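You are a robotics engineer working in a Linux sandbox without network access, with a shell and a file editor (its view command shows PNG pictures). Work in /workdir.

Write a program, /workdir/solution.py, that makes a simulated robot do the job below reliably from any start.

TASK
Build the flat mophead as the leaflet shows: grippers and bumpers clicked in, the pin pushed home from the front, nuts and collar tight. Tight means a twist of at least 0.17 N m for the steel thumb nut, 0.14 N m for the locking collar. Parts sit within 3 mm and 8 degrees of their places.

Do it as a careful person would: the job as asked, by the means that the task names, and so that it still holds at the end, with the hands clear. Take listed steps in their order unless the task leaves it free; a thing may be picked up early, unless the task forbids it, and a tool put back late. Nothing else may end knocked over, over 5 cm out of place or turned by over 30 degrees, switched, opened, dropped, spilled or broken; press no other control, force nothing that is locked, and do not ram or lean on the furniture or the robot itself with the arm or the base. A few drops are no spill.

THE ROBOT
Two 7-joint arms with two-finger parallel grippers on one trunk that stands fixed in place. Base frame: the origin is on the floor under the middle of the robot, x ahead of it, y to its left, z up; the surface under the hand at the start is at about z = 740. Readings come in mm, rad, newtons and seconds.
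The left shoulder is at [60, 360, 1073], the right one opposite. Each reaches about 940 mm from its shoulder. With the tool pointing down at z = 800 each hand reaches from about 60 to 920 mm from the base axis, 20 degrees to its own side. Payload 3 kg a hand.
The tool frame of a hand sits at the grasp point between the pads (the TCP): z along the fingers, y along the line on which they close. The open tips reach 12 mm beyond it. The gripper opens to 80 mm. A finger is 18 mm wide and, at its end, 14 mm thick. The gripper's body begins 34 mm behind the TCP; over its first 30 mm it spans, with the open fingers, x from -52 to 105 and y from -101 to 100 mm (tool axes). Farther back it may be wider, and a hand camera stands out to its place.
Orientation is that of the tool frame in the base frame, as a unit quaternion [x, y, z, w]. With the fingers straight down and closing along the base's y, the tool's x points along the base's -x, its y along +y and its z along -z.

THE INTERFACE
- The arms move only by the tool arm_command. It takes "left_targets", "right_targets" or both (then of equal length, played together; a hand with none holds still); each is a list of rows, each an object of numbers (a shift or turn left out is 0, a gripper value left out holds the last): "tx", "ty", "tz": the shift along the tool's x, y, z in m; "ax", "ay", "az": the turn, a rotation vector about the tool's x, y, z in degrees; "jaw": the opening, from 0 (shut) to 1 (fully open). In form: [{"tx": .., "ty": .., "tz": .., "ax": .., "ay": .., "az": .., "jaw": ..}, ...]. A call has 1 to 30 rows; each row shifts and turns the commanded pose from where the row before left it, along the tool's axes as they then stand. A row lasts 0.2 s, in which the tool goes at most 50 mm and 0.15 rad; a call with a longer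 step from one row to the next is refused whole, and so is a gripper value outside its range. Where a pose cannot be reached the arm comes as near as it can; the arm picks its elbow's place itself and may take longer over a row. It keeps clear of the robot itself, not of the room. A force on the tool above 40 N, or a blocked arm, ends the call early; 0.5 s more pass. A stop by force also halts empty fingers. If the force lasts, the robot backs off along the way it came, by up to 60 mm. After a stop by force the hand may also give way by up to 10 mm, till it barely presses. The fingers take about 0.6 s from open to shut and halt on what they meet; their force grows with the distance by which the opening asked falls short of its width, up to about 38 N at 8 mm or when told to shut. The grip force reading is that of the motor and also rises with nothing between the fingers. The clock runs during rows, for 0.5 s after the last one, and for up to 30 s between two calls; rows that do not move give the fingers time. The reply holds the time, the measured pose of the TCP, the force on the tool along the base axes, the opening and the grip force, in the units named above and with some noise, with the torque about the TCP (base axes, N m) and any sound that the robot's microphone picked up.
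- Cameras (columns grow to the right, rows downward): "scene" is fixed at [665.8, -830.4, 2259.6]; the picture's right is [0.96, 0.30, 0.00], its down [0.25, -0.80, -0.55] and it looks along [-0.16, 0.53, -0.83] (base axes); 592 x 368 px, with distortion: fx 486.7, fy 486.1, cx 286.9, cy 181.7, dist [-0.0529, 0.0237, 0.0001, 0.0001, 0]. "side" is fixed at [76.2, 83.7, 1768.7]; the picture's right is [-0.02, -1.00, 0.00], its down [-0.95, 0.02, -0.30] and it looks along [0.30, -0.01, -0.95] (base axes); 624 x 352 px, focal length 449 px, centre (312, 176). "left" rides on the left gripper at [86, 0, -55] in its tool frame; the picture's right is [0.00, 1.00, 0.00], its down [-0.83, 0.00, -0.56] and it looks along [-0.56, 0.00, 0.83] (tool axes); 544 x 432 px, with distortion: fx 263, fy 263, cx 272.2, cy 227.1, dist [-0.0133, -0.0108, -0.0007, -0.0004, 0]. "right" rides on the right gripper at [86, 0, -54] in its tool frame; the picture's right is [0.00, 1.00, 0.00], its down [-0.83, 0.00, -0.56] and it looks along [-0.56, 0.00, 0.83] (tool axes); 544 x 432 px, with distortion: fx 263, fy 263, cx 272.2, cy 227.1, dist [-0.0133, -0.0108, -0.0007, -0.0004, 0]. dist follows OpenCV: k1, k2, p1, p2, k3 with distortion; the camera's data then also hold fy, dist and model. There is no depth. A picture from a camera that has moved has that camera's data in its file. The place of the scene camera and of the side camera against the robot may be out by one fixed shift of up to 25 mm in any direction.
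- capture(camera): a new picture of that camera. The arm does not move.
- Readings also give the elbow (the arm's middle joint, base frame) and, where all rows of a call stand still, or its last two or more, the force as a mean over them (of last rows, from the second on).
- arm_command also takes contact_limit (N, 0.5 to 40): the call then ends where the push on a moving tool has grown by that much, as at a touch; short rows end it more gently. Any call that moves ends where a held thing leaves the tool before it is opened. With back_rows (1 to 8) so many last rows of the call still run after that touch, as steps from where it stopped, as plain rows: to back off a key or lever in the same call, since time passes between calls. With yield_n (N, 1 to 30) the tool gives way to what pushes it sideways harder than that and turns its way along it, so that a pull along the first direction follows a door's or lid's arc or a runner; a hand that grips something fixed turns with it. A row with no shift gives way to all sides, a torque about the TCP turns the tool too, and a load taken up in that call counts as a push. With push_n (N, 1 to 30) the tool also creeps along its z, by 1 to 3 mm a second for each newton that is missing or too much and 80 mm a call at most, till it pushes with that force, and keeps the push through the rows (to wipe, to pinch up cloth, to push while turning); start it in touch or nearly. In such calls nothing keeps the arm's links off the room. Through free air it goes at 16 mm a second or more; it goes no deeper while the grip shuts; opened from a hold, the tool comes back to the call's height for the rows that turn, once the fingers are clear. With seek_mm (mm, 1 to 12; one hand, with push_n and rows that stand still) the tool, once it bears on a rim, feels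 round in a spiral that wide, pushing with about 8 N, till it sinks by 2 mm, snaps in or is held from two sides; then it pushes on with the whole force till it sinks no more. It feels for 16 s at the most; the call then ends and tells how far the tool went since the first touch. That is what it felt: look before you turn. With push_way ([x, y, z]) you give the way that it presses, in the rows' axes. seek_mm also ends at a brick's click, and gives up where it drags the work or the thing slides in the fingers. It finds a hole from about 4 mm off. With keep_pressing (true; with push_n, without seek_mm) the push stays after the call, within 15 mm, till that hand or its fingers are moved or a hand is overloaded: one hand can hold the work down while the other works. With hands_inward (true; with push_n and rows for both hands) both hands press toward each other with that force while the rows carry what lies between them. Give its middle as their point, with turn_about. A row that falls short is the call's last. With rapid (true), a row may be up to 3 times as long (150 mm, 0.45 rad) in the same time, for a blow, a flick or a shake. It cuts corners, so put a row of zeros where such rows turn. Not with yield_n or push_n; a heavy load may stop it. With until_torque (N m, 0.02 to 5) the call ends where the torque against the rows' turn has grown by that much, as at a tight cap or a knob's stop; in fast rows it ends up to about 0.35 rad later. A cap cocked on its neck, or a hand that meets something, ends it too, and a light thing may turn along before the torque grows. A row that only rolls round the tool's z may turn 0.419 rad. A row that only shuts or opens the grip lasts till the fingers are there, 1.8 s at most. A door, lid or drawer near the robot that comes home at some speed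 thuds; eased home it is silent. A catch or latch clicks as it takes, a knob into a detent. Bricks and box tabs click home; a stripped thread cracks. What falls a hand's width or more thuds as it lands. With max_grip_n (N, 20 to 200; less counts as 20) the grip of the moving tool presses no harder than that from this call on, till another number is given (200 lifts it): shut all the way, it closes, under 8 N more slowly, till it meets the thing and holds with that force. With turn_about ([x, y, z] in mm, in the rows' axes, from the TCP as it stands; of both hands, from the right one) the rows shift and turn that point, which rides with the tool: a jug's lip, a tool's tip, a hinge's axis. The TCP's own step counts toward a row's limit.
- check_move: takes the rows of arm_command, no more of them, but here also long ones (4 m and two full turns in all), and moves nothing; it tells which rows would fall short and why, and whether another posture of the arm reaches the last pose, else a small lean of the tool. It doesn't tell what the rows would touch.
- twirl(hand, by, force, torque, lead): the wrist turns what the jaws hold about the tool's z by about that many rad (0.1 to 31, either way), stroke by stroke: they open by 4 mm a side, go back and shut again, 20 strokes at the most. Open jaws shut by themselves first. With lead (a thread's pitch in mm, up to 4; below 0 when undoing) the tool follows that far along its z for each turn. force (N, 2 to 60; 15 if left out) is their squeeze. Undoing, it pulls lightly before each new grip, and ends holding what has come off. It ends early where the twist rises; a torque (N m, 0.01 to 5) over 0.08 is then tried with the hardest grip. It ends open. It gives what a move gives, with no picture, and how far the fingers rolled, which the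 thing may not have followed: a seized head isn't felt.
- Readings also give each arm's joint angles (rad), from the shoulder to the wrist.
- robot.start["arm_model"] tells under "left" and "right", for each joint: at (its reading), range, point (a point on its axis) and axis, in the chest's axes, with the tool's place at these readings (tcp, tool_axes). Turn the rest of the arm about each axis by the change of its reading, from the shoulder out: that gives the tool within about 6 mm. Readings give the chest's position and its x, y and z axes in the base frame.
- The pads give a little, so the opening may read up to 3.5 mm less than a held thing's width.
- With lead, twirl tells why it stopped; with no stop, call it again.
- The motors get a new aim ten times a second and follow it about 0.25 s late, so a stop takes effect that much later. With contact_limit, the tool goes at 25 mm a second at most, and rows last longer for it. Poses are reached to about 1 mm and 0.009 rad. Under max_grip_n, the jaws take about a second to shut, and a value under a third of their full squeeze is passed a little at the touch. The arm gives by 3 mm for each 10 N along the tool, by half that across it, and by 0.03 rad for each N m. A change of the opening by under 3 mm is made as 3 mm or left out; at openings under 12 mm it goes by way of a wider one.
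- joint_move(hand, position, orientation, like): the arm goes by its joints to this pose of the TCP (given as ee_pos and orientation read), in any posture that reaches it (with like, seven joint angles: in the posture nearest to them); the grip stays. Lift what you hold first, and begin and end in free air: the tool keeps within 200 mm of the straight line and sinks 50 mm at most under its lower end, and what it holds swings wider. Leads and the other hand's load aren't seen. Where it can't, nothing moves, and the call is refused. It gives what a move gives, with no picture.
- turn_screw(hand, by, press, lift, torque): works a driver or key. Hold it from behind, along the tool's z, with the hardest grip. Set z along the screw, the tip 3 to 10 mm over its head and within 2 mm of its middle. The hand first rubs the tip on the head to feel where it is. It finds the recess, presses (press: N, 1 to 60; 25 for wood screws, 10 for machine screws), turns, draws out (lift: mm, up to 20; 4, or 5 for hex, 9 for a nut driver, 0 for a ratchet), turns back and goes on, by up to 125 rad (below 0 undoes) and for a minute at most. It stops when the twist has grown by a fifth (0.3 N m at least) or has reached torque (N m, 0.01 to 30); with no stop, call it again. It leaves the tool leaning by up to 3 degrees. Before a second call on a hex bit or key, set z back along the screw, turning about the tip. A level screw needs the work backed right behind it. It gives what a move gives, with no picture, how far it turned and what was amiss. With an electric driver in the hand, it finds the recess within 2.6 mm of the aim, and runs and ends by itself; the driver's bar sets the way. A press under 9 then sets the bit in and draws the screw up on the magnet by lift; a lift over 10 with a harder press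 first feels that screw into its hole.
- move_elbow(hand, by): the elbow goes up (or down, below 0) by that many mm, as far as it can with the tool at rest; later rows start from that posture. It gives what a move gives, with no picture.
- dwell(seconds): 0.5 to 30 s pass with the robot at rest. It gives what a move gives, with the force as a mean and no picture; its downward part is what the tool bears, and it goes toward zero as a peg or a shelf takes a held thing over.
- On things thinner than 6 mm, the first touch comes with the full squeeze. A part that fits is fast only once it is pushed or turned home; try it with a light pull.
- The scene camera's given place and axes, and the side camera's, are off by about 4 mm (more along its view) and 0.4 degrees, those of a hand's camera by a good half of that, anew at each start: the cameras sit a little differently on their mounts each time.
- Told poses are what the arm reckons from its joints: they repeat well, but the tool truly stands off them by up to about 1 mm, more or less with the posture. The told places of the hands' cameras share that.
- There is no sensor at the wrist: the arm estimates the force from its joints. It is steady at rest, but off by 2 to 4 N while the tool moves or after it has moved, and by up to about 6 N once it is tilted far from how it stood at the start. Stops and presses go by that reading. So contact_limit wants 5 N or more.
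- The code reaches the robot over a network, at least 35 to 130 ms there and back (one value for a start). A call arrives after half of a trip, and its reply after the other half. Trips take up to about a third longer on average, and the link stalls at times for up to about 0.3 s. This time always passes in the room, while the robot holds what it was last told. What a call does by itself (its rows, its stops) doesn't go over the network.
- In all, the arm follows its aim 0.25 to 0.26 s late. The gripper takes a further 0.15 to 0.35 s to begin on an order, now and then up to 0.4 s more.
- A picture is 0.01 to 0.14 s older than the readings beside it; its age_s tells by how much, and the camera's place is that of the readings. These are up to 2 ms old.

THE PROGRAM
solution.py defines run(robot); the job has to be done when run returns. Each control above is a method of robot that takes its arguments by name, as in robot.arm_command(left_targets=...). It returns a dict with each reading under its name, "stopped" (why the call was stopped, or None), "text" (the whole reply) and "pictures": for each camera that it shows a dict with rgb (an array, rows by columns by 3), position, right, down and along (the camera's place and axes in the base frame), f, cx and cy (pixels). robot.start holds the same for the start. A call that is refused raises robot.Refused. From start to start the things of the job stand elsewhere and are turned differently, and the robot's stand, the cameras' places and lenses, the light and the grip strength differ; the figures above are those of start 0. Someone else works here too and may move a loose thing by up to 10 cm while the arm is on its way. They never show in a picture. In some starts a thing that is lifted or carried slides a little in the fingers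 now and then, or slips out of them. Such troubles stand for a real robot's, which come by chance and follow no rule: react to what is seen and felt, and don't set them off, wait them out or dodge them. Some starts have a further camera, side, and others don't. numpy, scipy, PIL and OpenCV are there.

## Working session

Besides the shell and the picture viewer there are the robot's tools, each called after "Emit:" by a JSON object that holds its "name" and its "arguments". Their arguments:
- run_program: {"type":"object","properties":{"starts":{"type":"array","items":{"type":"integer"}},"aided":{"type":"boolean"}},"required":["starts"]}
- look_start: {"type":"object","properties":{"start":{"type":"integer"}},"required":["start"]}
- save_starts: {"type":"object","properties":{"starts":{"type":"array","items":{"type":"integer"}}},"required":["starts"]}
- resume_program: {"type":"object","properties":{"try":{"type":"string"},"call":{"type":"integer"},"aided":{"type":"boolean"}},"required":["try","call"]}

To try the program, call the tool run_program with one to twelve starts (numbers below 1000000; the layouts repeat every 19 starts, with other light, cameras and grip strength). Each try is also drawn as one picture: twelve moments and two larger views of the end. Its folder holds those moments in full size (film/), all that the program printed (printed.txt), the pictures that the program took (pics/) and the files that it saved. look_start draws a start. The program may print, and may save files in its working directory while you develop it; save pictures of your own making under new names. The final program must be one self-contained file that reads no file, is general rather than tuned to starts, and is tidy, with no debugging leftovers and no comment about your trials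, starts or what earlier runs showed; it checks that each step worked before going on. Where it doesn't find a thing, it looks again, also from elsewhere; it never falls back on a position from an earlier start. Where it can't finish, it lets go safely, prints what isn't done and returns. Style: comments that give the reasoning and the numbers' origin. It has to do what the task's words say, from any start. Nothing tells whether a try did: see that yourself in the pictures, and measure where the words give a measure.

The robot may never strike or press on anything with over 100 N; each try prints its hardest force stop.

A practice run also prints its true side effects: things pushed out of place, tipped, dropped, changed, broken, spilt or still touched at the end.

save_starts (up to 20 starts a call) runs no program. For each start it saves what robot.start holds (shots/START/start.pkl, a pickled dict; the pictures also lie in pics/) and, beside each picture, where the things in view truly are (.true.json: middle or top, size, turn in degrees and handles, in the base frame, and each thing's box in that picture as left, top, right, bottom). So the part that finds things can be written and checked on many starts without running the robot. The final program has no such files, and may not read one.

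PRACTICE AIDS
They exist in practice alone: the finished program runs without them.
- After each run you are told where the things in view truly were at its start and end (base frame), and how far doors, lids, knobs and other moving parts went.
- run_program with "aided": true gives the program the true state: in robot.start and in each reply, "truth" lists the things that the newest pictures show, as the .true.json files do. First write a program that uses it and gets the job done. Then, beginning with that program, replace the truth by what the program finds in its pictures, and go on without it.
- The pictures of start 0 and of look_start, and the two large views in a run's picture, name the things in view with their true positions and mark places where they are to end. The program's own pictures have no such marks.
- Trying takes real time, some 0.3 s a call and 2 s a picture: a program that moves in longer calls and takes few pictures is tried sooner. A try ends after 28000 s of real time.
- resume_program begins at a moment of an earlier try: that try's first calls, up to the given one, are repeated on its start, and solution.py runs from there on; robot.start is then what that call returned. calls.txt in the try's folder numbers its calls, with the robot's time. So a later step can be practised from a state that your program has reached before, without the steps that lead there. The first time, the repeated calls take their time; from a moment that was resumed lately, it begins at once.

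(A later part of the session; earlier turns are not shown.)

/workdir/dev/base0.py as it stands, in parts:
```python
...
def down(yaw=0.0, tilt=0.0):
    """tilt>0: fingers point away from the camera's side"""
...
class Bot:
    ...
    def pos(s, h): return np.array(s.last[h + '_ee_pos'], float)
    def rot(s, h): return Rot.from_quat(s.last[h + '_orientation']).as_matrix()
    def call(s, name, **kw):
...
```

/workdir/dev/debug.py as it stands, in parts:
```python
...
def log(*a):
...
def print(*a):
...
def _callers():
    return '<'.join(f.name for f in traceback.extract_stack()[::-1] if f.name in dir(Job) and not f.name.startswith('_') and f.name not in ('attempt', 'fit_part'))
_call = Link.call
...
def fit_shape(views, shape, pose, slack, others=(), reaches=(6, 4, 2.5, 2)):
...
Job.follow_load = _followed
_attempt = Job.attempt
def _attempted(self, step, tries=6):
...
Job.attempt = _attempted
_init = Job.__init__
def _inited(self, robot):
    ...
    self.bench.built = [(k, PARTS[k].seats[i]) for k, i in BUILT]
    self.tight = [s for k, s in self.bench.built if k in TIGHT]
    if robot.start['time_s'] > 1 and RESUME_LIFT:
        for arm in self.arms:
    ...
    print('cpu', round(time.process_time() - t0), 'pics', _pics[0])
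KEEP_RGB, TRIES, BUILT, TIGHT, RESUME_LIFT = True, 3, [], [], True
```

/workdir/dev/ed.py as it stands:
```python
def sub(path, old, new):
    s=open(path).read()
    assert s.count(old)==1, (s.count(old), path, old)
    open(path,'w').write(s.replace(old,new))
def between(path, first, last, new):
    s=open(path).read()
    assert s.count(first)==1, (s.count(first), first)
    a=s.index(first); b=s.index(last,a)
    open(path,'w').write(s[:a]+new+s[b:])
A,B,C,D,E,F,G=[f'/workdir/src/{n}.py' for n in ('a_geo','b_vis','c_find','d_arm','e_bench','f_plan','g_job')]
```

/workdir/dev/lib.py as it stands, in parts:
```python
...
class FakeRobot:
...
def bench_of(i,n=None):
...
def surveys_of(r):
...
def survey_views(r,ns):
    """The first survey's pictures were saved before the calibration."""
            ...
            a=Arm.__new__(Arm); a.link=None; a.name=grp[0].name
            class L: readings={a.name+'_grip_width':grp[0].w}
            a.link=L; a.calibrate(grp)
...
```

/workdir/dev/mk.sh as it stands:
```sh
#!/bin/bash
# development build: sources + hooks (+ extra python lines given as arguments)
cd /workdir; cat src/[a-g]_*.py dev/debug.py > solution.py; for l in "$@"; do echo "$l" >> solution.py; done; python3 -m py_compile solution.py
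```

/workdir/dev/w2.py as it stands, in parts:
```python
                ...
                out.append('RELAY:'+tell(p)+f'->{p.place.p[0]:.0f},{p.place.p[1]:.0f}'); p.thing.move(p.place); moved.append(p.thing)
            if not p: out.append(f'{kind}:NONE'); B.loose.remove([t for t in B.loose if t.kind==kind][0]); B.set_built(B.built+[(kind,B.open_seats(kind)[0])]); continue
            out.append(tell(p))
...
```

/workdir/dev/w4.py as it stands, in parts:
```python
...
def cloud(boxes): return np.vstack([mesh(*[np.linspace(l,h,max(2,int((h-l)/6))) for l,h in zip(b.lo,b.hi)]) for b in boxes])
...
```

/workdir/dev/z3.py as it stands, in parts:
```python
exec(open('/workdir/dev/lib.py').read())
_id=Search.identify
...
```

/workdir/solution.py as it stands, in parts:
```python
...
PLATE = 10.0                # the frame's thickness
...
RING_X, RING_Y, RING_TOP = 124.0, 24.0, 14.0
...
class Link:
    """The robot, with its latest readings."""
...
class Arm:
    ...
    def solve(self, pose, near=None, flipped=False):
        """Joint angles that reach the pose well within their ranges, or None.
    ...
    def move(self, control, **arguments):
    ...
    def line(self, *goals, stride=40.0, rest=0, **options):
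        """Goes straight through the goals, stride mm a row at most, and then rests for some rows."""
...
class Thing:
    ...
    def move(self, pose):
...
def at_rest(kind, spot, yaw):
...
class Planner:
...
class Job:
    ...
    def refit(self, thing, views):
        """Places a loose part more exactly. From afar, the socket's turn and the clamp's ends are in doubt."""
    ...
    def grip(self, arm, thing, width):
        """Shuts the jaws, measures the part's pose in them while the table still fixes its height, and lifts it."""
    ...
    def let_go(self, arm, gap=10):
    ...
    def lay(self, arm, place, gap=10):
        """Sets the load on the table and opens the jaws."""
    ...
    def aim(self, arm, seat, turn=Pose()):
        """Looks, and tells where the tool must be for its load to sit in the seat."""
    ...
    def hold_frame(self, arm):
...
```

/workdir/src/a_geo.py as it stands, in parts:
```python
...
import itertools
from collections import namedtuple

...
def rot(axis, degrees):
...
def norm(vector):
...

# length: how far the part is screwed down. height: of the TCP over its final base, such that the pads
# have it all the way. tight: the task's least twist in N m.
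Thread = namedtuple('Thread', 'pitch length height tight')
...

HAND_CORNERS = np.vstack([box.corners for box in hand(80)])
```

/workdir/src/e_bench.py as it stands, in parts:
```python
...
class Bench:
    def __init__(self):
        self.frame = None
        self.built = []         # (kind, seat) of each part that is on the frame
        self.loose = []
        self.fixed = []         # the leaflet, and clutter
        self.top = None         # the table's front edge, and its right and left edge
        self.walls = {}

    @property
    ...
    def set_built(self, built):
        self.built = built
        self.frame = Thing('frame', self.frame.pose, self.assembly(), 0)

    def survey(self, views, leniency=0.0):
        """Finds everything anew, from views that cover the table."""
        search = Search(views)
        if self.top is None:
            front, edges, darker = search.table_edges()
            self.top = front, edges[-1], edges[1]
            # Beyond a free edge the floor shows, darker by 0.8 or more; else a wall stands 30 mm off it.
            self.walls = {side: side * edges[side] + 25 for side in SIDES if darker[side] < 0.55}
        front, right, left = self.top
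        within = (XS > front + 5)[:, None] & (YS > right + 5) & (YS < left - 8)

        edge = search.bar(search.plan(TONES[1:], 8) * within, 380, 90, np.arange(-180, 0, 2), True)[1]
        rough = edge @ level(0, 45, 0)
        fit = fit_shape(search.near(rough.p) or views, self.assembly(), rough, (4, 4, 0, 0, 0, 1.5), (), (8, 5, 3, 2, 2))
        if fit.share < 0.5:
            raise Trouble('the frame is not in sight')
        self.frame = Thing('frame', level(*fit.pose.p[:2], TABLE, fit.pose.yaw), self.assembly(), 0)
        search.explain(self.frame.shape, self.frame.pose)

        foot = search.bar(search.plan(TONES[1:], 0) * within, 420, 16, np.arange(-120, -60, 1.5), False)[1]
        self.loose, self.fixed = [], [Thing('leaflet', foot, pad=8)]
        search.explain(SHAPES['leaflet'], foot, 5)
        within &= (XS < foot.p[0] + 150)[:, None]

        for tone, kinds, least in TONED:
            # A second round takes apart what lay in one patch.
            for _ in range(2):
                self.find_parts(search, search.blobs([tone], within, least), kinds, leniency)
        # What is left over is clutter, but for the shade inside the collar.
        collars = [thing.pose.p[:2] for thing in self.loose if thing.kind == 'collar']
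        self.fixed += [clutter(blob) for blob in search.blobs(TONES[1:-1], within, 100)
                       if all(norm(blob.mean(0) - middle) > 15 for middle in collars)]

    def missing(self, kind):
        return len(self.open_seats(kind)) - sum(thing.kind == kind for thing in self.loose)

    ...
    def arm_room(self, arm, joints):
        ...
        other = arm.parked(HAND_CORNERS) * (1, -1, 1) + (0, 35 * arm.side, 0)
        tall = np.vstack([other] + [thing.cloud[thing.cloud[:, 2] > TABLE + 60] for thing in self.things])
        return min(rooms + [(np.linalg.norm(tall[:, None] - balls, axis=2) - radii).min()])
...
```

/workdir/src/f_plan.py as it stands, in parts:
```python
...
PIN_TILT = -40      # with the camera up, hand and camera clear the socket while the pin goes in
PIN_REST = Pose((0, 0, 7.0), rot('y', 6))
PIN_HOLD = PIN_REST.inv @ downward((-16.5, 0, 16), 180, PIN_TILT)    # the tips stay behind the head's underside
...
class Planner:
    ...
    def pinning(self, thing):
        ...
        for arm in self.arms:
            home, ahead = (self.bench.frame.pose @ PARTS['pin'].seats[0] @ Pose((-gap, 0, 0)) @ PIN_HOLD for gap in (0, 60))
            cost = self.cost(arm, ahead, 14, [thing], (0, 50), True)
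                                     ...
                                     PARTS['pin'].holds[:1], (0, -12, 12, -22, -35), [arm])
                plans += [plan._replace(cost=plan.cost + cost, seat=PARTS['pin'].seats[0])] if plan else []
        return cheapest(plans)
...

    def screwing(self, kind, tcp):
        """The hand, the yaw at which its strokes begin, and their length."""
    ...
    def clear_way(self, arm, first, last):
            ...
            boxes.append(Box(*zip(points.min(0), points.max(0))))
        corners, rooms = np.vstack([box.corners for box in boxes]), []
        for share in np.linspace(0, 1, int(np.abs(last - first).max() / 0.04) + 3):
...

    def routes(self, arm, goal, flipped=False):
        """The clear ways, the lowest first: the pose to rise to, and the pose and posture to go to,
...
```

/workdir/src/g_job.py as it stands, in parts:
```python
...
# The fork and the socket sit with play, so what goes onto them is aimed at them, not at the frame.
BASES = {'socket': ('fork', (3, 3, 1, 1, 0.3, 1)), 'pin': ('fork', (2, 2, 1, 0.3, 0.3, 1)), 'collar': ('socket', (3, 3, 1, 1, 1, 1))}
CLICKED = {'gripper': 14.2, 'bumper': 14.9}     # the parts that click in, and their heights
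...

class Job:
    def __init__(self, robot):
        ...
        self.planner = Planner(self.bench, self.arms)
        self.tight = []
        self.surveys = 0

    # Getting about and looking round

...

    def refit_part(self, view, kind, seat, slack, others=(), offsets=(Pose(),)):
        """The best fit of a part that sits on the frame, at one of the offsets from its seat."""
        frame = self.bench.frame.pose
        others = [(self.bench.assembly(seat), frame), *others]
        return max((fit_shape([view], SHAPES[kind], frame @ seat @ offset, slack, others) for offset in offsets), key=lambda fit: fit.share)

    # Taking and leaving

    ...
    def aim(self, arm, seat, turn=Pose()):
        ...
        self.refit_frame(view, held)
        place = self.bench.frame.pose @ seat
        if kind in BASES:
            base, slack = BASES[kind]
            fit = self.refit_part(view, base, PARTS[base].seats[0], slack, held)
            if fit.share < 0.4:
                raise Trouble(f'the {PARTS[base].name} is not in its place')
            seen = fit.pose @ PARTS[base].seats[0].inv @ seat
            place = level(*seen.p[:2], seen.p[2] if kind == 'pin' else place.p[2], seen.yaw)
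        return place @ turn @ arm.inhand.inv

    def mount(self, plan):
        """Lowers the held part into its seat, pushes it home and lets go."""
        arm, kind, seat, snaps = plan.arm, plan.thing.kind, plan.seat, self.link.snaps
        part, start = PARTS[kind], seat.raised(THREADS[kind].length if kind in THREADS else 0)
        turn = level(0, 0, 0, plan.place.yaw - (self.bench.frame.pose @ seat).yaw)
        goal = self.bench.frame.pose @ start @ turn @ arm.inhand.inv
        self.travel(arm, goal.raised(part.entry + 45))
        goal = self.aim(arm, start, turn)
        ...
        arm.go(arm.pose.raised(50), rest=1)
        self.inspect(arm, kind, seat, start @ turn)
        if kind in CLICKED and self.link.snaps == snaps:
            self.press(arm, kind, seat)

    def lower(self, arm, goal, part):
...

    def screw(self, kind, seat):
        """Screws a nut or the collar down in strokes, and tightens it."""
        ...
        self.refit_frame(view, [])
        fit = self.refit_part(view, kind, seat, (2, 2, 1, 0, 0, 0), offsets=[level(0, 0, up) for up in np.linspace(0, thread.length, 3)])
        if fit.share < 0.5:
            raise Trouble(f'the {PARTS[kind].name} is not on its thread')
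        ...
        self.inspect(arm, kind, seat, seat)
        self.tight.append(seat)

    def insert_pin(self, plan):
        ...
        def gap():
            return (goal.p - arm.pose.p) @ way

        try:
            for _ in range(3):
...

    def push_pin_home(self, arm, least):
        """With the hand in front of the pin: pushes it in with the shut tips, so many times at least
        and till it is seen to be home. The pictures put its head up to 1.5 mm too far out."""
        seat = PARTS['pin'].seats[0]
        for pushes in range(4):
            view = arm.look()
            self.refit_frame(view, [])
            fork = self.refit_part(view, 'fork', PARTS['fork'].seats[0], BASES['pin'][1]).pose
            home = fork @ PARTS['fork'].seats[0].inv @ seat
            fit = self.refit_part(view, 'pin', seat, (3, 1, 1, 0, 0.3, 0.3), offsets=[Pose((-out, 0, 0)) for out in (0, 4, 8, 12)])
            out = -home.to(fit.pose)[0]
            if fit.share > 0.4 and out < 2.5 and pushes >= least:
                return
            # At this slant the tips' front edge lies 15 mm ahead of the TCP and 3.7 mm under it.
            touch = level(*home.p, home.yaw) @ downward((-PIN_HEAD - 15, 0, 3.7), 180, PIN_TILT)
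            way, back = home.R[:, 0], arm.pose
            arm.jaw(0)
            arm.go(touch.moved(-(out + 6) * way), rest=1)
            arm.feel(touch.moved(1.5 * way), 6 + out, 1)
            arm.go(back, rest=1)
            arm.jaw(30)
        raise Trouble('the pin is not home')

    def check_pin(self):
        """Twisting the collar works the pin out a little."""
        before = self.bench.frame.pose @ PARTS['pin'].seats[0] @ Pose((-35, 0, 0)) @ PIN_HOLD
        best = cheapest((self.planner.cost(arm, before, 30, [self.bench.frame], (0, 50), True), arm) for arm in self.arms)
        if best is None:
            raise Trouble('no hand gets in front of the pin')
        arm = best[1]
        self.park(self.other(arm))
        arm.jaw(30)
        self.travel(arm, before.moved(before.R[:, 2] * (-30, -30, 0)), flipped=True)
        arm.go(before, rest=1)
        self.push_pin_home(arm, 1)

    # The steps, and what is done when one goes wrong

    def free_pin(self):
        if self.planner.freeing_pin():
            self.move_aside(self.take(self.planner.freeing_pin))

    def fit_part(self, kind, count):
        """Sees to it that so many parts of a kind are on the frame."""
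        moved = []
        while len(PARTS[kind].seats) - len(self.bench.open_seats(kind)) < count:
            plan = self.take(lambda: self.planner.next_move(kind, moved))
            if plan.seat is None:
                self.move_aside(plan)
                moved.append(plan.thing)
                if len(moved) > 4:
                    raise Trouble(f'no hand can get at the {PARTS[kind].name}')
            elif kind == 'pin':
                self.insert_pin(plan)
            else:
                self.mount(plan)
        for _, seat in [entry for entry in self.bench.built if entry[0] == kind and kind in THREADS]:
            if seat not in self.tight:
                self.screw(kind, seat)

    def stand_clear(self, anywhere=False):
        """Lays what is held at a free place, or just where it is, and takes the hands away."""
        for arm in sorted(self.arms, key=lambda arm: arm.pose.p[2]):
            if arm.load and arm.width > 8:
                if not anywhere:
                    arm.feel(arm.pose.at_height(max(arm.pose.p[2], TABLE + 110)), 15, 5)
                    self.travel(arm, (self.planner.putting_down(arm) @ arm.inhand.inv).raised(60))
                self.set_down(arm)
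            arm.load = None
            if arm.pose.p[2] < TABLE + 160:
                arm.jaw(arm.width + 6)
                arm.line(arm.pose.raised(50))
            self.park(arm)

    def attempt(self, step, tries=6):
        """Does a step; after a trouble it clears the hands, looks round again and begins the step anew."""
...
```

```bash
cd /workdir && cat > dev/e1.py <<'E'
exec(open('/workdir/dev/ed.py').read())

# --- bench
sub(E, """        self.built = []         # (kind, seat) of each part that is on the frame
""", """        self.built = []         # (kind, seat) of each part that is on the frame
        self.fast = []          # the seats of those that are clicked in, screwed tight or pushed home
""")
sub(E, """        self.frame = Thing('frame', self.frame.pose, self.assembly(), 0)

    def survey(""", """        self.frame = Thing('frame', self.frame.pose, self.assembly(), 0)

    def strike_off(self, seat):
        self.set_built([entry for entry in self.built if entry[1] is not seat])

    def fit_built(self, views, kind, seat, slack, others=(), offsets=(Pose(),)):
        \"\"\"The best fit of a part that sits on the frame, at one of the offsets from its seat.\"\"\"
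        others = [(self.assembly(seat), self.frame.pose), *others]
        fits = [fit_shape(views, SHAPES[kind], self.frame.pose @ seat @ offset, slack, others) for offset in offsets]
        return max(fits, key=lambda fit: fit.share)

    def fit_pin(self, views):
        \"\"\"The pin in the fork, however far in it is.\"\"\"
        return self.fit_built(views, 'pin', PIN_SEAT, (3, 1, 1, 0, 0.3, 0.3), (), [Pose((-out, 0, 0)) for out in range(0, 24, 4)])

    def socket_stands(self, views, others=()):
        return self.fit_built(views, 'socket', SOCKET_SEAT, (3, 3, 1, 1, 1, 1), others).share > 0.4

    def check_joint(self, search):
        \"\"\"Till the pin is home it can fall out again, and without it the socket can topple.\"\"\"
        views = search.near(self.frame.pose.p)
        if ('pin', PIN_SEAT) in self.built:
            if PIN_SEAT in self.fast or self.fit_pin(views).share > 0.4:
                return
            self.strike_off(PIN_SEAT)
        if ('socket', SOCKET_SEAT) in self.built and not self.socket_stands(views):
            self.strike_off(SOCKET_SEAT)
        if not self.open_seats('nut') and self.open_seats('socket'):
            # Toppled, it lies with its tongue in the fork and its top on a stud.
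            starts = [self.frame.pose @ level(0, 0, 0, yaw) @ Pose((x, 0, 39), rot('y', -67)) for yaw in (0, 180) for x in (7, 15)]
            fit = max((fit_widely(views, SHAPES['socket'], start, (4, 1, 3, 1, 6, 1), self.hiding()) for start in starts),
                      key=lambda fit: fit.share)
            if fit.share > 0.5:
                self.loose.append(Thing('socket', fit.pose))
                search.explain(SHAPES['socket'], fit.pose)

    def survey(""")
sub(E, """        search.explain(self.frame.shape, self.frame.pose)

        foot""", """        self.loose = []
        self.check_joint(search)
        search.explain(self.frame.shape, self.frame.pose)

        foot""")
sub(E, "        self.loose, self.fixed = [], [Thing('leaflet', foot, pad=8)]\n", "        self.fixed = [Thing('leaflet', foot, pad=8)]\n")
sub(A, """
# length: how far the part is screwed down.""", """FORK_SEAT, SOCKET_SEAT, PIN_SEAT = (PARTS[kind].seats[0] for kind in ('fork', 'socket', 'pin'))
CLICKED = {'gripper': 14.2, 'bumper': 14.9}     # the parts that click in, and their heights

# length: how far the part is screwed down.""")
sub(A, """HAND_CORNERS = np.vstack([box.corners for box in hand(80)])""", """HAND_CORNERS = np.vstack([box.corners for box in hand(80)])
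TIPS = 12.4     # how far the shut tips reach beyond the TCP""")

# --- planner
sub(F, "PARTS['pin'].seats[0] @ Pose((-gap, 0, 0))", "PIN_SEAT @ Pose((-gap, 0, 0))")
sub(F, "seat=PARTS['pin'].seats[0])", "seat=PIN_SEAT)")
sub(F, """    def screwing(self""", """    def pressing(self, kind, seat):
        \"\"\"The hand, and its pose with the low edge of the shut tips on a part that clicks in.\"\"\"
        place, best = self.bench.frame.pose @ seat, None
        for tilt in (0, -12, 12, -22, 22):
            tips = (downward(place((0, 0, CLICKED[kind])), place.yaw + yaw, tilt) for yaw in range(0, 360, 15))
            tools = [tip @ Pose((-9 * np.sign(tilt), 0, -TIPS)) for tip in tips]
            options = [(self.cost(arm, tool, 0, [self.bench.frame], (0, 50)) + abs(tilt), arm, tool) for arm in self.arms for tool in tools]
            best = cheapest(options + [best] * bool(best))
            if best and best[0] < abs(tilt) + 12:
                break
        return best

    def screwing(self""")
between(F, "        corners, rooms = np.vstack(", "    def routes(", """        # The socket topples at a touch, and the joints don't keep in step exactly, so it gets a wide berth.
        tall = np.vstack([np.empty((0, 3))] + [thing.cloud[thing.cloud[:, 2] > TABLE + 70]
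                                               for thing in self.bench.things if thing.kind != 'leaflet'])
        corners, rooms = np.vstack([box.corners for box in boxes]), []
        for share in np.linspace(0, 1, int(np.abs(last - first).max() / 0.04) + 3):
            joints = first + share * (last - first)
            tool = arm.forward(joints)[0]
            if any((box.distance(tool.inv(tall)) < 40).any() for box in boxes):
                return False
            rooms.append(min(self.bench.rooms(tool, boxes).min(), self.bench.arm_room(arm, joints) + 10,
                             tool(corners)[:, 2].min() - TABLE - 10))
        # The ends may lie nearer to a wall or to the leaflet than the way between them should.
        return min(rooms) > max(8, min(20, rooms[0] - 3, rooms[-1] - 3))

""")
E
python3 dev/e1.py && grep -n "seats\[0\]" src/*.py
```

```text
src/a_geo.py:294:FORK_SEAT, SOCKET_SEAT, PIN_SEAT = (PARTS[kind].seats[0] for kind in ('fork', 'socket', 'pin'))
src/g_job.py:210:            fit = self.refit_part(view, base, PARTS[base].seats[0], slack, held)
src/g_job.py:213:            seen = fit.pose @ PARTS[base].seats[0].inv @ seat
src/g_job.py:373:        seat = PARTS['pin'].seats[0]
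src/g_job.py:377:            fork = self.refit_part(view, 'fork', PARTS['fork'].seats[0], BASES['pin'][1]).pose
src/g_job.py:378:            home = fork @ PARTS['fork'].seats[0].inv @ seat
src/g_job.py:395:        before = self.bench.frame.pose @ PARTS['pin'].seats[0] @ Pose((-35, 0, 0)) @ PIN_HOLD
```

```bash
cd /workdir && cat > dev/e2.py <<'E'
exec(open('/workdir/dev/ed.py').read())
sub(F, "thing.cloud[:, 2] > TABLE + 70]", "thing.cloud[:, 2] > TABLE + 60]")
between(E, "    def check_joint(self", "    def survey(", """    def check_joint(self, views):
        \"\"\"Till the pin is home it can fall out again, and without it the socket can topple.\"\"\"
        if ('pin', PIN_SEAT) in self.built:
            if PIN_SEAT in self.fast or self.fit_pin(views).share > 0.4:
                return
            self.strike_off(PIN_SEAT)
        if ('socket', SOCKET_SEAT) in self.built and not self.socket_stands(views):
            self.strike_off(SOCKET_SEAT)

    def find_toppled_socket(self, search):
        \"\"\"A socket that has toppled in the fork lies with its tongue between the cheeks and its top on a stud.\"\"\"
        views = search.near(self.frame.pose.p)
        starts = [self.frame.pose @ level(0, 0, 0, yaw) @ Pose((x, 0, 39), rot('y', -67)) for yaw in (0, 180) for x in (7, 15)]
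        fit = max((fit_widely(views, SHAPES['socket'], start, (4, 1, 3, 1, 6, 1), self.hiding()) for start in starts),
                  key=lambda fit: fit.share)
        if fit.share > 0.5:
            self.loose.append(Thing('socket', fit.pose))
            search.explain(SHAPES['socket'], fit.pose)

""")
sub(E, """        self.loose = []
        self.check_joint(search)
""", """        self.check_joint(search.near(rough.p) or views)
""")
sub(E, "        self.fixed = [Thing('leaflet', foot, pad=8)]\n", "        self.loose, self.fixed = [], [Thing('leaflet', foot, pad=8)]\n")
sub(E, """        # What is left over is clutter""", """        if self.missing('socket') and not self.open_seats('fork'):
            self.find_toppled_socket(search)
        # What is left over is clutter""")

# --- job
between(G, "BASES = {", "class Job:", """BASES = {'socket': ('fork', FORK_SEAT, (3, 3, 1, 1, 0.3, 1)), 'pin': ('fork', FORK_SEAT, (2, 2, 1, 0.3, 0.3, 1)),
         'collar': ('socket', SOCKET_SEAT, (3, 3, 1, 1, 1, 1))}
TRIES = 6       # for each step


""")
sub(G, """        self.tight = []
        self.surveys = 0
""", """        self.surveys = 0
        self.pin_is_free = False
""")
between(G, "    def refit_part(", "    # Taking and leaving", "")
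between(G, "        place = self.bench.frame.pose @ seat\n        if kind in BASES", "    def mount(", """        place = self.bench.frame.pose @ seat
        if kind == 'pin' and not self.bench.socket_stands([view], held):
            raise Trouble('the socket does not stand in the fork')
        if kind in BASES:
            seen = self.seat_by_base(view, kind, seat, held)
            place = level(*seen.p[:2], seen.p[2] if kind == 'pin' else place.p[2], seen.yaw)
        return place @ turn @ arm.inhand.inv

    def seat_by_base(self, view, kind, seat, others=()):
        \"\"\"Where a seat is, going by the part that carries it.\"\"\"
        base, base_seat, slack = BASES[kind]
        fit = self.bench.fit_built([view], base, base_seat, slack, others)
        if fit.share < 0.4:
            raise Trouble(f'the {PARTS[base].name} is not in its place')
        return fit.pose @ base_seat.inv @ seat

""")
sub(G, """        self.inspect(arm, kind, seat, start @ turn)
        if kind in CLICKED and self.link.snaps == snaps:
            self.press(arm, kind, seat)
""", """        if kind in CLICKED and self.link.snaps > snaps:
            self.bench.fast.append(seat)
        else:
            self.inspect(arm, kind, seat, start @ turn)
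""")
between(G, "        frame = self.bench.frame.pose\n        fit = fit_shape([view], SHAPES[kind], frame @ expected", "    def screw(", """        fit = self.bench.fit_built([view], kind, seat, (2, 2, 2, 1, 1, 2 * (kind not in ROUND)), offsets=[seat.inv @ expected])
        if fit.share < 0.3 or norm((self.bench.frame.pose @ expected).to(fit.pose)[:3]) > 5:
            self.bench.strike_off(seat)
            raise Trouble(f'the {PARTS[kind].name} does not sit in its place')

    def press(self, kind, seat):
        \"\"\"Clicks in, with the shut tips, a part that was not heard to click in the fingers.\"\"\"
        plan = self.planner.pressing(kind, seat)
        if plan is None:
            raise Trouble(f'no hand has room to press the {PARTS[kind].name}')
        _, arm, top = plan
        snaps = self.link.snaps
        self.park(self.other(arm))
        self.travel(arm, top.raised(45))
        arm.jaw(0)
        for force in (30, 33, 33):
            arm.go(top.raised(9))
            arm.feel(top.raised(-4))
            arm.push(force)
            if self.link.snaps > snaps:
                break
        else:
            print(f'A {PARTS[kind].name} made no click when pressed; it may have been in already.')
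        arm.go(top.raised(50))
        self.bench.fast.append(seat)

""")
sub(G, "        fit = self.refit_part(view, kind, seat, (2, 2, 1, 0, 0, 0), offsets=[level(0, 0, up) for up in np.linspace(0, thread.length, 3)])\n",
       "        heights = [level(0, 0, up) for up in np.linspace(0, thread.length, 3)]\n        fit = self.bench.fit_built([view], kind, seat, (2, 2, 1, 0, 0, 0), offsets=heights)\n")
sub(G, """        self.tight.append(seat)
""", """        self.bench.fast.append(seat)
        if kind == 'collar':
            self.bench.fast.remove(PIN_SEAT)    # twisting the collar works the pin out a little
""")
sub(G, """            return (goal.p - arm.pose.p) @ way

""", """            \"\"\"How far the pin has yet to go; all the way, if it has slid off beside the hole.\"\"\"
            ahead = goal.p - arm.pose.p
            return ahead @ way if norm(np.cross(ahead, way)) < 5 else np.inf

""")
between(G, "    def push_pin_home(", "    # The steps, and what", """    def push_pin_home(self, arm, least):
        \"\"\"With the hand in front of the pin: pushes it in with the shut tips, so many times at least
        and till it is seen to be home. The pictures put its head up to 1.5 mm too far out.\"\"\"
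        for pushes in range(4):
            view = arm.look()
            self.refit_frame(view, [])
            home, fit = self.seat_by_base(view, 'pin', PIN_SEAT), self.bench.fit_pin([view])
            if fit.share < 0.4:
                raise Trouble('the pin is not in the fork')
            out = -home.to(fit.pose)[0]
            if out < 2.5 and pushes >= least:
                self.bench.fast.append(PIN_SEAT)
                return
            # At this slant the tips' front edge lies 15 mm ahead of the TCP and 3.7 mm under it.
            touch = level(*home.p, home.yaw) @ downward((-PIN_HEAD - 15, 0, 3.7), 180, PIN_TILT)
            way, back = home.R[:, 0], arm.pose
            arm.jaw(0)
            arm.go(touch.moved(-(out + 6) * way), rest=1)
            arm.feel(touch.moved(1.5 * way), 6 + out, 1)
            arm.go(back, rest=1)
            arm.jaw(30)
        raise Trouble('the pin is not home')

    def return_to_pin(self):
        before = self.bench.frame.pose @ PIN_SEAT @ Pose((-35, 0, 0)) @ PIN_HOLD
        best = cheapest((self.planner.cost(arm, before, 30, [self.bench.frame], (0, 50), True), arm) for arm in self.arms)
        if best is None:
            raise Trouble('no hand gets in front of the pin')
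        arm = best[1]
        self.park(self.other(arm))
        arm.jaw(30)
        self.travel(arm, before.moved(before.R[:, 2] * (-30, -30, 0)), flipped=True)
        arm.go(before, rest=1)
        self.push_pin_home(arm, 1)

""")
s=open(G).read()
a=s.index("    def free_pin(self):"); b=s.index("    def stand_clear(")
s=s[:a]+'''    def free_pin(self):
        if self.planner.freeing_pin():
            self.move_aside(self.take(self.planner.freeing_pin))
        self.pin_is_free = True

    def fit_part(self, kind):
        """Puts one more part of a kind on the frame, after any moves that it takes to get at it."""
        moved = []
        while len(moved) < 5:
            plan = self.take(lambda: self.planner.next_move(kind, moved))
            if plan.seat is not None:
                return self.insert_pin(plan) if kind == 'pin' else self.mount(plan)
            self.move_aside(plan)
            moved.append(plan.thing)
        raise Trouble(f'no hand can get at the {PARTS[kind].name}')

    def to_do(self):
        """The steps that remain, in the leaflet's order, each with its name."""
        if not self.pin_is_free:
            yield 'making room for the pin', self.free_pin
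        for kind, part in PARTS.items():
            seats = [seat for built, seat in self.bench.built if built == kind]
            names = [f'{part.name} {k + 1}' if len(part.seats) > 1 else f'the {part.name}' for k in range(len(part.seats))]
            for name, seat in zip(names, seats):
                if seat in self.bench.fast:
                    continue
                if kind in CLICKED:
                    yield f'clicking in {name}', functools.partial(self.press, kind, seat)
                elif kind in THREADS:
                    yield f'tightening {name}', functools.partial(self.screw, kind, seat)
                elif kind == 'pin':
                    yield 'pushing the pin home', self.return_to_pin
            for name in names[len(seats):]:
                yield f'fitting {name}', functools.partial(self.fit_part, kind)

'''+s[b:]
a=s.index("    def attempt(self")
s=s[:a]+'''    def work(self):
        """Does step after step. After a trouble it clears the hands, looks round anew and sees what remains."""
        troubles, in_doubt = Counter(), True
        while True:
            name, step = next(self.to_do(), (None, None))
            if step is None or troubles[name] == TRIES:
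                return
            try:
                if in_doubt:
                    self.stand_clear(anywhere=troubles[name] > 3)
                    self.survey(0.04 * max(troubles[name] - 1, 0))
                else:
                    step()
                in_doubt = False
            except Trouble as trouble:
                print(f'Trouble in {name}: {trouble}.')
                troubles[name] += 1
                in_doubt = True


def run(robot):
    job = Job(robot)
    job.work()
    for anywhere in (False, True):
        try:
            job.stand_clear(anywhere)
            break
        except Trouble as trouble:
            print(f'The hands are not clear: {trouble}.')
    undone = [name for name, _ in job.to_do()]
    print(f"Not done: {', '.join(undone)}." if undone else 'The mophead is built.')
'''
open(G,'w').write(s)
sub(A, "from collections import namedtuple", "from collections import Counter, namedtuple")
E
python3 dev/e2.py && sed -n '/def insert_pin/,/def hold_frame/p' src/g_job.py
```

```text
    def insert_pin(self, plan):
        arm, seat = plan.arm, plan.seat
        # The jaws open by 2 mm a side only, so that the pin can't roll off while the hand tilts.
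        pin = self.lay(arm, plan.place, 4)
        arm.go(arm.pose.raised(2), (pin.pose @ PIN_HOLD).raised(3), rest=1)
        self.refit(pin, [arm.look()])
        grasp = at_rest('pin', pin.pose.p[:2], plan.place.yaw) @ PIN_HOLD
        arm.go(grasp.raised(3))
        if arm.feel(grasp.raised(-4), 5, 1):
            arm.go(arm.pose.raised(1.2), rest=1)
        self.grip(arm, pin, plan.width)

        def short(gap):
            return Pose((-gap, 0, 0))

        self.travel(arm, self.bench.frame.pose @ seat @ short(60) @ arm.inhand.inv, flipped=True)
        goal = self.aim(arm, seat)
        self.hold_frame(self.other(arm))
        way = (self.bench.frame.pose @ seat).R[:, 0]

        def gap():
            """How far the pin has yet to go; all the way, if it has slid off beside the hole."""
            ahead = goal.p - arm.pose.p
            return ahead @ way if norm(np.cross(ahead, way)) < 5 else np.inf

        try:
            for _ in range(3):
                for ahead in (50, 41):
                    arm.go(goal.moved(-ahead * way), rest=1)
                    goal = self.aim(arm, seat)
                arm.go(goal.moved(-36 * way), rest=1)
                arm.feel(goal.moved(2 * way), 6)
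                if gap() > 28:
                    arm.push(12, way, seek_mm=3)
                if gap() < 28:
                    # It catches as it enters the rear cheek. The held frame stands 14 N.
                    arm.feel(goal.moved(4 * way), PARTS['pin'].push, 1)
                if gap() < 8:
                    break
                arm.line(arm.pose.moved((gap() - 50) * way), stride=3)
            else:
                raise Trouble('the pin does not go in')
            self.let_go(arm)
            self.bench.set_built(self.bench.built + [('pin', seat)])
            arm.go(arm.pose.moved(-30 * way), rest=1)
            self.push_pin_home(arm, 0)
        finally:
            helper = self.other(arm)
            helper.line(helper.pose.raised(70))
            self.park(helper)

    def hold_frame(self, arm):
```

```bash
cd /workdir && cat > dev/e3.py <<'E'
exec(open('/workdir/dev/ed.py').read())
between(E, "    def check_joint(self", "    def find_toppled_socket(", """    def check_joint(self, views):
        \"\"\"Till the pin is home it may stay in the fork or fall out, and without it the socket can topple.\"\"\"
        if not self.open_seats('socket') and PIN_SEAT not in self.fast:
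            self.strike_off(PIN_SEAT)
            if self.fit_pin(views).share > 0.4:
                self.set_built(self.built + [('pin', PIN_SEAT)])
            elif not self.socket_stands(views):
                self.strike_off(SOCKET_SEAT)

""")
sub(E, "for out in range(0, 24, 4)]", "for out in range(0, 20, 4)]")
between(G, "    def insert_pin(self", "    def hold_frame(", '''    def insert_pin(self, plan):
        arm, helper = plan.arm, self.other(plan.arm)
        self.regrip_pin(plan)
        self.travel(arm, self.bench.frame.pose @ PIN_SEAT @ Pose((-60, 0, 0)) @ arm.inhand.inv, flipped=True)
        goal = self.aim(arm, PIN_SEAT)
        way = (self.bench.frame.pose @ PIN_SEAT).R[:, 0]
        try:
            self.hold_frame(helper)
            self.feed_pin(arm, goal, way)
            self.let_go(arm)
            self.bench.set_built(self.bench.built + [('pin', PIN_SEAT)])
            arm.go(arm.pose.moved(-30 * way), rest=1)
            self.push_pin_home(arm, 0)
        finally:
            helper.line(helper.pose.raised(70))
            self.park(helper)
            arm.line(arm.pose.moved(-20 * way), stride=10)      # so that the hand can rise past the socket

    def regrip_pin(self, plan):
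        """Lays the pin at the planned spot, and takes it again at the slant at which it goes in."""
        arm = plan.arm
        # The jaws open by 2 mm a side only, so that the pin can't roll off while the hand tilts.
        pin = self.lay(arm, plan.place, 4)
        arm.go(arm.pose.raised(2), (pin.pose @ PIN_HOLD).raised(3), rest=1)
        self.refit(pin, [arm.look()])
        grasp = at_rest('pin', pin.pose.p[:2], plan.place.yaw) @ PIN_HOLD
        arm.go(grasp.raised(3))
        if arm.feel(grasp.raised(-4), 5, 1):
            arm.go(arm.pose.raised(1.2), rest=1)
        self.grip(arm, pin, plan.width)

    def feed_pin(self, arm, goal, way):
        """Aims, and feeds the held pin through the fork and the socket till it is all but home."""
        def gap():
            return (goal.p - arm.pose.p) @ way

        def is_in(within):
            """A pin that has slid off the cheek also gets ahead, but off the hole's line."""
            return gap() < within and norm(np.cross(goal.p - arm.pose.p, way)) < 5

        for _ in range(3):
            for ahead in (50, 41):
                arm.go(goal.moved(-ahead * way), rest=1)
                goal = self.aim(arm, PIN_SEAT)
            arm.go(goal.moved(-36 * way), rest=1)
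            arm.feel(goal.moved(2 * way), 6)
            if not is_in(28):
                arm.push(12, way, seek_mm=3)
            if is_in(28):
                # It catches as it enters the rear cheek. The held frame stands 14 N.
                arm.feel(goal.moved(4 * way), PARTS['pin'].push, 1)
            if is_in(8):
                return
            arm.line(arm.pose.moved((gap() - 50) * way), stride=3)
        raise Trouble('the pin does not go in')

''')
D_='/workdir/dev/debug.py'
between(D_, "_attempt = Job.attempt", "_init = Job.__init__", """_to_do = Job.to_do
def _listed(self):
    for k, item in enumerate(_to_do(self)):
        if k == 0: log('STEP', item[0])
        yield item
Job.to_do = _listed
""")
sub(D_, "    self.tight = [s for k, s in self.bench.built if k in TIGHT]\n", "    self.bench.fast = [s for k, s in self.bench.built if k in TIGHT]\n    self.pin_is_free = bool(BUILT)\n")
sub(D_, "f.name not in ('attempt', 'fit_part')", "f.name not in ('work', 'fit_part')")
sub(D_, "KEEP_RGB, TRIES, BUILT, TIGHT, RESUME_LIFT = True, 3, [], [], True", "KEEP_RGB, BUILT, TIGHT, RESUME_LIFT = True, [], ['gripper', 'bumper', 'nut'], True")
E
python3 dev/e3.py && dev/mk.sh && python3 -m pyflakes solution.py 2>/dev/null | head; cat > dev/w3.py <<'E'
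exec(open('/workdir/dev/lib.py').read())
import time
# offline: routes round the socket, and presses, on every layout
for i in eval(sys.argv[1]):
    B=bench_of(i); link=Link(FakeRobot(i)); link.readings=dict(link.readings); arms=[Arm(link,n) for n in('left','right')]; P=Planner(B,arms); t0=time.time(); out=[]
    def put(arm,pose,flipped=False,width=80):
        j=arm.solve(pose,flipped=flipped)
        link.readings.update({arm.name+'_ee_pos':pose.p,arm.name+'_orientation':Rotation.from_matrix(pose.R).as_quat(),arm.name+'_joint angles':j,arm.name+'_grip_width':width})
    def route(arm,goal,flipped=False):
        r=next(P.routes(arm,goal,flipped),None)
        return 'NONE' if r is None else f'{r[0].p[2]-740:.0f}>{r[1].p[2]-740:.0f}'
    for a in arms: put(a,a.parked)
    r=P.freeing_pin()
    if r: r.thing.move(r.place)
    for kind,part in PARTS.items():
        for _ in part.seats:
            moved=[]
            for _ in range(4):
                p=P.next_move(kind,moved)
                if not p or p.seat is not None: break
                p.thing.move(p.place); moved.append(p.thing)
            if not p: out.append(f'{kind}:NONE'); B.loose.remove([t for t in B.loose if t.kind==kind][0]); B.set_built(B.built+[(kind,B.open_seats(kind)[0])]); continue
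            a=p.arm; o=arms[a is arms[0]]
            s=''
            if norm(o.pose.to(o.parked))>5:
                s+='p'+route(o,o.parked)+' '; put(o,o.parked)
            s+=route(a,(p.start@p.grip).raised(115))
            B.loose.remove(p.thing); put(a,(p.start@p.grip).raised(26),width=p.width); a.load,a.inhand=p.thing,p.grip.inv
            if kind=='pin':
                s+=','+route(a,(p.place@p.grip).raised(60))
                put(a,(p.place@PIN_HOLD).raised(26),width=14); a.inhand=PIN_HOLD.inv
                g=B.frame.pose@PIN_SEAT@Pose((-60,0,0))@PIN_HOLD
                s+=','+route(a,g,True)
                fr=B.frame.pose; top=downward(fr((-o.side * RING_X, RING_Y, PLATE + CLICKED['gripper'] + TIPS)), fr.yaw + 90 - o.side * 140)
                put(o,o.parked,width=0); s+=',h'+route(o,top.raised(70)); put(o,top.raised(70),width=0); s+=',hp'+route(o,o.parked); put(o,o.parked)
                put(a,B.frame.pose@PIN_SEAT@Pose((-50,0,0))@PIN_HOLD,True,24)
            else:
                s+=','+route(a,(p.place@p.grip).raised(part.entry+45)); put(a,(p.place@p.grip).raised(50),width=p.width+10)
            a.load=None
            B.set_built(B.built+[(kind,p.seat)])
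            if kind in CLICKED:
                t1=time.time(); q=P.pressing(kind,p.seat); s+=f' press{q and round(q[0])}/{time.time()-t1:.1f}s'
            if kind in('socket','pin','collar') or 'NONE' in s or 'None' in s or sys.argv[2:]: out.append(f'{kind[:3]}{a.name[0].upper()}[{s}]')
    before=B.frame.pose@PIN_SEAT@Pose((-35,0,0))@PIN_HOLD
    best=cheapest((P.cost(arm,before,30,[B.frame],(0,50),True),arm) for arm in arms); a=best[1]
    put(a,a.parked,width=30); out.append('last '+route(a,before.moved(before.R[:,2]*(-30,-30,0)),True))
    print(i,round(time.time()-t0),' '.join(out),flush=True)
E
ls /tmp/bench*.pkl | wc -l; nproc; (for r in "range(0,5)" "range(5,10)" "range(10,15)" "range(15,19)"; do python3 dev/w3.py "$r" > /tmp/w3_${r:6:2}.txt 2>&1 & done; wait); cat /tmp/w3_*.txt | sort -n
```

```text
19
2
0 47 socL[p102>295 295>186,97>172] pinR[p230>295 295>130,41>75,65>230,h295>107,hp107>295] colL[p170>295 295>134,130>230] last 295>170
1 31 socL[p100>295 295>186,97>172] pinR[p230>295 295>130,130>130,130>230,h295>107,hp107>295] colR[170>170,130>230] last 295>170
2 27 socR[100>188,99>172] pinL[p230>295 295>170,130>130,130>230,h295>107,hp107>295] colL[170>133,130>230] last 295>170
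3 26 socR[100>187,98>172] pinR[230>133,95>170,130>230,h295>107,hp107>295] colL[p170>295 295>135,95>230] last 295>170
4 18 socR[100>187,130>172] pinR[230>130,41>75,65>230,h295>107,hp107>295] colR[170>170,65>290] last 295>170
5 30 socR[100>188,99>172] pinL[p230>295 295>135,130>170,170>230,h295>107,hp107>295] colL[170>170,130>230] last 295>170
6 29 socR[102>186,97>172] pinL[p230>295 295>131,42>75,130>290,h295>107,hp107>295] colL[170>170,170>230] last 295>170
7 31 socR[100>188,99>172] pinR[230>129,40>75,65>230,h295>107,hp107>295] colR[170>170,43>230] last 295>170
8 26 socR[100>186,97>172] pinL[p230>295 295>129,130>75,65>230,h295>107,hp107>295] colL[170>170,130>230] last 295>170
9 23 socR[100>186,97>172] pinL[p230>295 295>129,130>130,65>230,h295>107,hp107>295] colL[170>170,95>230] last 295>170
10 26 socL[p100>295 295>185,96>172] pinR[p230>295 295>130,41>75,65>230,h295>107,hp107>295] colL[p170>295 295>134,130>230] last 295>170
11 42 socL[p100>295 295>187,98>172] pinR[p230>295 295>131,42>75,95>230,h295>107,hp107>295] colL[p170>295 295>134,45>230] last 295>170
12 41 socL[100>187,98>172] pinL[230>134,130>130,65>230,h295>107,hp107>295] colL[170>230,130>230] last 295>170
13 20 socR[100>186,97>172] pinR[230>130,41>75,65>230,h295>107,hp107>295] colR[170>170,130>230] last 295>170
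14 21 socR[100>187,98>230] pinL[p230>295 295>135,130>130,65>230,h295>107,hp107>295] colR[p130>295 295>138,95>290] last 295>170
15 25 socR[100>184,95>172] pinL[p230>295 295>132,130>75,65>230,h295>107,hp107>295] colR[p130>295 295>131,42>290] last 295>170
16 24 socR[100>186,97>172] pinL[p230>295 295>127,95>75,130>290,h295>107,hp107>295] colR[p170>295 295>131,65>290] last 295>170
17 31 socR[100>187,98>172] pinR[230>130,130>74,65>230,h295>107,hp107>295] colR[170>170,130>230] last 295>170
18 31 socR[100>187,130>172] pinR[230>130,130>76,65>230,h295>107,hp107>295] colR[170>170,65>230] last 295>170
```

```bash
cd /workdir && cat > dev/w4.py <<'E'
exec(open('/workdir/dev/lib.py').read())
for i in range(19):
    B=bench_of(i); link=Link(FakeRobot(i)); arms=[Arm(link,n) for n in('left','right')]; P=Planner(B,arms)
    B.loose=[t for t in B.loose if t.kind=='collar']
    B.set_built([(k,s) for k in list(PARTS)[:-2] for s in PARTS[k].seats])
    tall=B.frame.cloud[B.frame.cloud[:,2]>800]
    out=[]
    for a in arms:
        out.append(a.name[0]+' '+' '.join(f"{P.cost(a,B.frame.pose@PIN_SEAT@Pose((-g,0,0))@PIN_HOLD,14,[],(0,50),True):.0f}" for g in (60,80,100,120)))
    print(i,B.frame.pose,out)
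for g in (0,36,50,60,80,100):
    t=B.frame.pose@PIN_SEAT@Pose((-g,0,0))@PIN_HOLD
    print(g,[[round(min(b.distance(t.raised(u).inv(tall)).min() for b in bs)) for u in (0,30,60,90,120)] for bs in (hand(14)[:6],hand(14)[6:])])
E
python3 dev/w4.py
```

```text
0 (452.6, 60.8, 740.0; yaw -90.6, lean 0.0) ['l 0 0 2 3', 'r 1 1 1 1']
1 (565.1, -13.7, 740.0; yaw -79.9, lean 0.0) ['l 1 1 1 1', 'r 0 0 0 0']
2 (549.4, 40.8, 740.0; yaw -94.7, lean 0.0) ['l 0 0 0 0', 'r 1 1 1 1']
3 (518.6, 3.1, 740.0; yaw -94.0, lean 0.0) ['l 0 0 0 0', 'r 0 0 0 0']
4 (608.7, 24.5, 740.0; yaw -89.0, lean 0.0) ['l 0 0 0 0', 'r 1 1 1 0']
5 (610.7, 60.9, 740.0; yaw -91.5, lean 0.0) ['l 0 0 0 0', 'r 1 1 1 1']
6 (665.1, 123.8, 740.0; yaw -81.1, lean 0.0) ['l 0 0 0 0', 'r 2 2 2 2']
7 (643.5, 37.8, 740.0; yaw -87.7, lean 0.0) ['l 0 0 0 0', 'r 1 1 1 1']
8 (615.4, 56.3, 740.0; yaw -84.6, lean 0.0) ['l 0 0 0 0', 'r 1 1 1 1']
9 (551.1, 10.7, 740.0; yaw -90.0, lean 0.0) ['l 0 0 0 0', 'r 0 0 0 0']
10 (583.2, 37.0, 740.0; yaw -90.0, lean 0.0) ['l 0 0 0 0', 'r 1 1 1 1']
11 (497.2, 7.2, 740.0; yaw -86.1, lean 0.0) ['l 0 0 0 0', 'r 0 0 0 0']
12 (521.4, -10.2, 740.0; yaw -91.4, lean 0.0) ['l 0 0 0 0', 'r 0 0 0 0']
13 (598.5, -12.6, 740.0; yaw -93.8, lean 0.0) ['l 0 0 0 0', 'r 0 0 0 0']
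14 (652.8, 62.0, 740.0; yaw -95.5, lean 0.0) ['l 0 0 0 0', 'r 1 2 2 2']
15 (648.7, 86.7, 740.0; yaw -95.4, lean 0.0) ['l 0 0 0 0', 'r 2 2 2 2']
16 (623.9, 91.3, 740.0; yaw -80.3, lean 0.0) ['l 0 0 0 0', 'r 2 1 1 1']
17 (643.6, 10.1, 740.0; yaw -89.1, lean 0.0) ['l 0 0 0 0', 'r 0 0 0 0']
18 (657.4, 17.4, 740.0; yaw -89.9, lean 0.0) ['l 0 0 0 0', 'r 0 0 0 0']
0 [[11, 15, 6, 15, 38], [10, 28, 38, 59, 80]]
36 [[40, 43, 39, 44, 62], [33, 54, 69, 85, 106]]
50 [[54, 56, 53, 57, 72], [43, 63, 82, 96, 116]]
60 [[64, 65, 63, 67, 80], [50, 71, 92, 104, 123]]
80 [[83, 85, 83, 86, 96], [66, 85, 106, 122, 138]]
100 [[103, 104, 103, 106, 114], [83, 100, 120, 140, 154]]
```

```bash
cd /workdir && cat > dev/e4.py <<'E'
exec(open('/workdir/dev/ed.py').read())
sub(F, "for gap in (0, 60))", "for gap in (0, PIN_STANDOFF))")
sub(F, "PIN_REST = Pose(", "PIN_STANDOFF = 90   # so far in front of its seat, the pin's tip is well clear of the socket\nPIN_REST = Pose(")
sub(G, "PIN_SEAT @ Pose((-60, 0, 0))", "PIN_SEAT @ Pose((-PIN_STANDOFF, 0, 0))")
E
python3 dev/e4.py; sed -i 's/Pose((-60,0,0))/Pose((-PIN_STANDOFF,0,0))/' dev/w3.py; python3 - <<'E'
exec(open('/workdir/dev/lib.py').read())
t=PIN_SEAT@PIN_HOLD
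print([round(t(b.corners)[:,2].min()) for b in hand(14)])
E
(for r in "[0,1,4,6]" "[11,14,15,16]"; do python3 dev/w3.py "$r" > /tmp/w3b_${r:1:1}.txt 2>&1 & done; wait); cat /tmp/w3b_*.txt | sort -n
python3 - <<'E'
exec(open('/workdir/dev/lib.py').read())
# survey replay with the toppled socket, and with standing ones
import time
for r,n in (('38/118',440),):
    S=surveys_of(r); print(S)
    for ns in S[1:3]:
        B=bench_of(r,n); B.fast=[s for k,s in B.built if k in('gripper','bumper','nut')]
        t=time.time(); B.survey(survey_views(r,ns)); print([k for k,s in B.built][-3:],[(t.kind,t.pose) for t in B.loose],[t.pose.p.round() for t in B.fixed[1:]],time.time()-t)
        link=Link(FakeRobot(4)); arms=[Arm(link,x) for x in('left','right')]; P=Planner(B,arms)
        p=P.next_move('socket',[]); print(p and (p.cost,p.arm.name,p.start@p.grip,p.place,p.flipped))
E
```

```text
[37, 46, 56, 37, 46, 56, 60, 59, 39, 134, 119]
0 23 socL[p102>295 295>186,97>172] pinR[p230>295 295>130,41>75,65>230,h295>107,hp107>295] colL[p170>295 295>134,130>230] last 295>170
1 14 socL[p100>295 295>186,97>172] pinR[p230>295 295>130,130>130,130>170,h295>107,hp107>295] colR[170>170,130>230] last 295>170
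4 14 socR[100>187,130>172] pinR[230>130,41>75,65>230,h295>107,hp107>295] colR[170>170,65>290] last 295>170
6 13 socR[102>186,97>172] pinL[p230>295 295>131,42>75,130>290,h295>107,hp107>295] colL[170>170,170>230] last 295>170
11 19 socL[p100>295 295>187,98>172] pinR[p230>295 295>131,42>75,95>170,h295>107,hp107>295] colL[p170>295 295>134,45>230] last 295>170
14 17 socR[100>187,98>230] pinL[p230>295 295>135,130>130,65>170,h295>107,hp107>295] colR[p130>295 295>138,95>290] last 295>170
15 12 socR[100>184,95>172] pinL[p230>295 295>132,130>75,65>170,h295>107,hp107>295] colR[p130>295 295>131,42>290] last 295>170
16 11 socR[100>186,97>172] pinL[p230>295 295>127,95>75,130>230,h295>107,hp107>295] colR[p170>295 295>131,65>290] last 295>170
[[4, 6, 8, 10, 12, 14, 16, 18], [176, 178, 180, 182, 186, 188, 190, 192], [250, 252, 254, 256, 259, 261, 263, 265], [528, 530, 532, 534, 538, 540, 542, 544], [569, 571, 573, 575, 578, 580, 582, 584], [610, 612, 614, 616, 619, 621, 623, 625], [652, 654, 656, 658, 660, 662, 664, 666], [692, 694, 696, 698, 701, 703, 705, 707], [709, 711, 713, 715, 717, 719, 721, 723]]
['clamp', 'nut', 'nut'] [('socket', (581.6, -208.1, 740.0; yaw 164.0, lean 0.0)), ('collar', (750.0, -107.2, 740.0; yaw 0.0, lean 0.0)), ('pin', (484.4, -57.5, 745.7; yaw 166.5, lean 6.6))] [array([ 619., -279.,  740.]), array([749.,  55., 740.]), array([494.,  10., 740.]), array([ 483., -133.,  740.]), array([458., 107., 740.]), array([ 491., -211.,  740.]), array([ 444., -265.,  740.])] 6.409254550933838
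(np.float64(1.171300737816984), 'right', (581.6, -208.1, 812.0; yaw -16.0, lean 0.0), (608.7, 20.2, 768.5; yaw 90.4, lean 0.0), False)
['clamp', 'nut', 'nut'] [('socket', (581.6, -207.9, 740.0; yaw 165.2, lean 0.0)), ('collar', (750.1, -107.2, 740.0; yaw 0.0, lean 0.0)), ('pin', (484.2, -57.3, 746.0; yaw 166.1, lean 6.2))] [array([ 619., -280.,  740.]), array([492.,  11., 740.]), array([ 434., -189.,  740.]), array([ 444., -264.,  740.]), array([ 492., -209.,  740.])] 6.327805757522583
(np.float64(1.1605298783894908), 'right', (581.6, -207.9, 812.0; yaw -14.8, lean 0.0), (608.5, 20.2, 768.5; yaw 90.3, lean 0.0), False)
```

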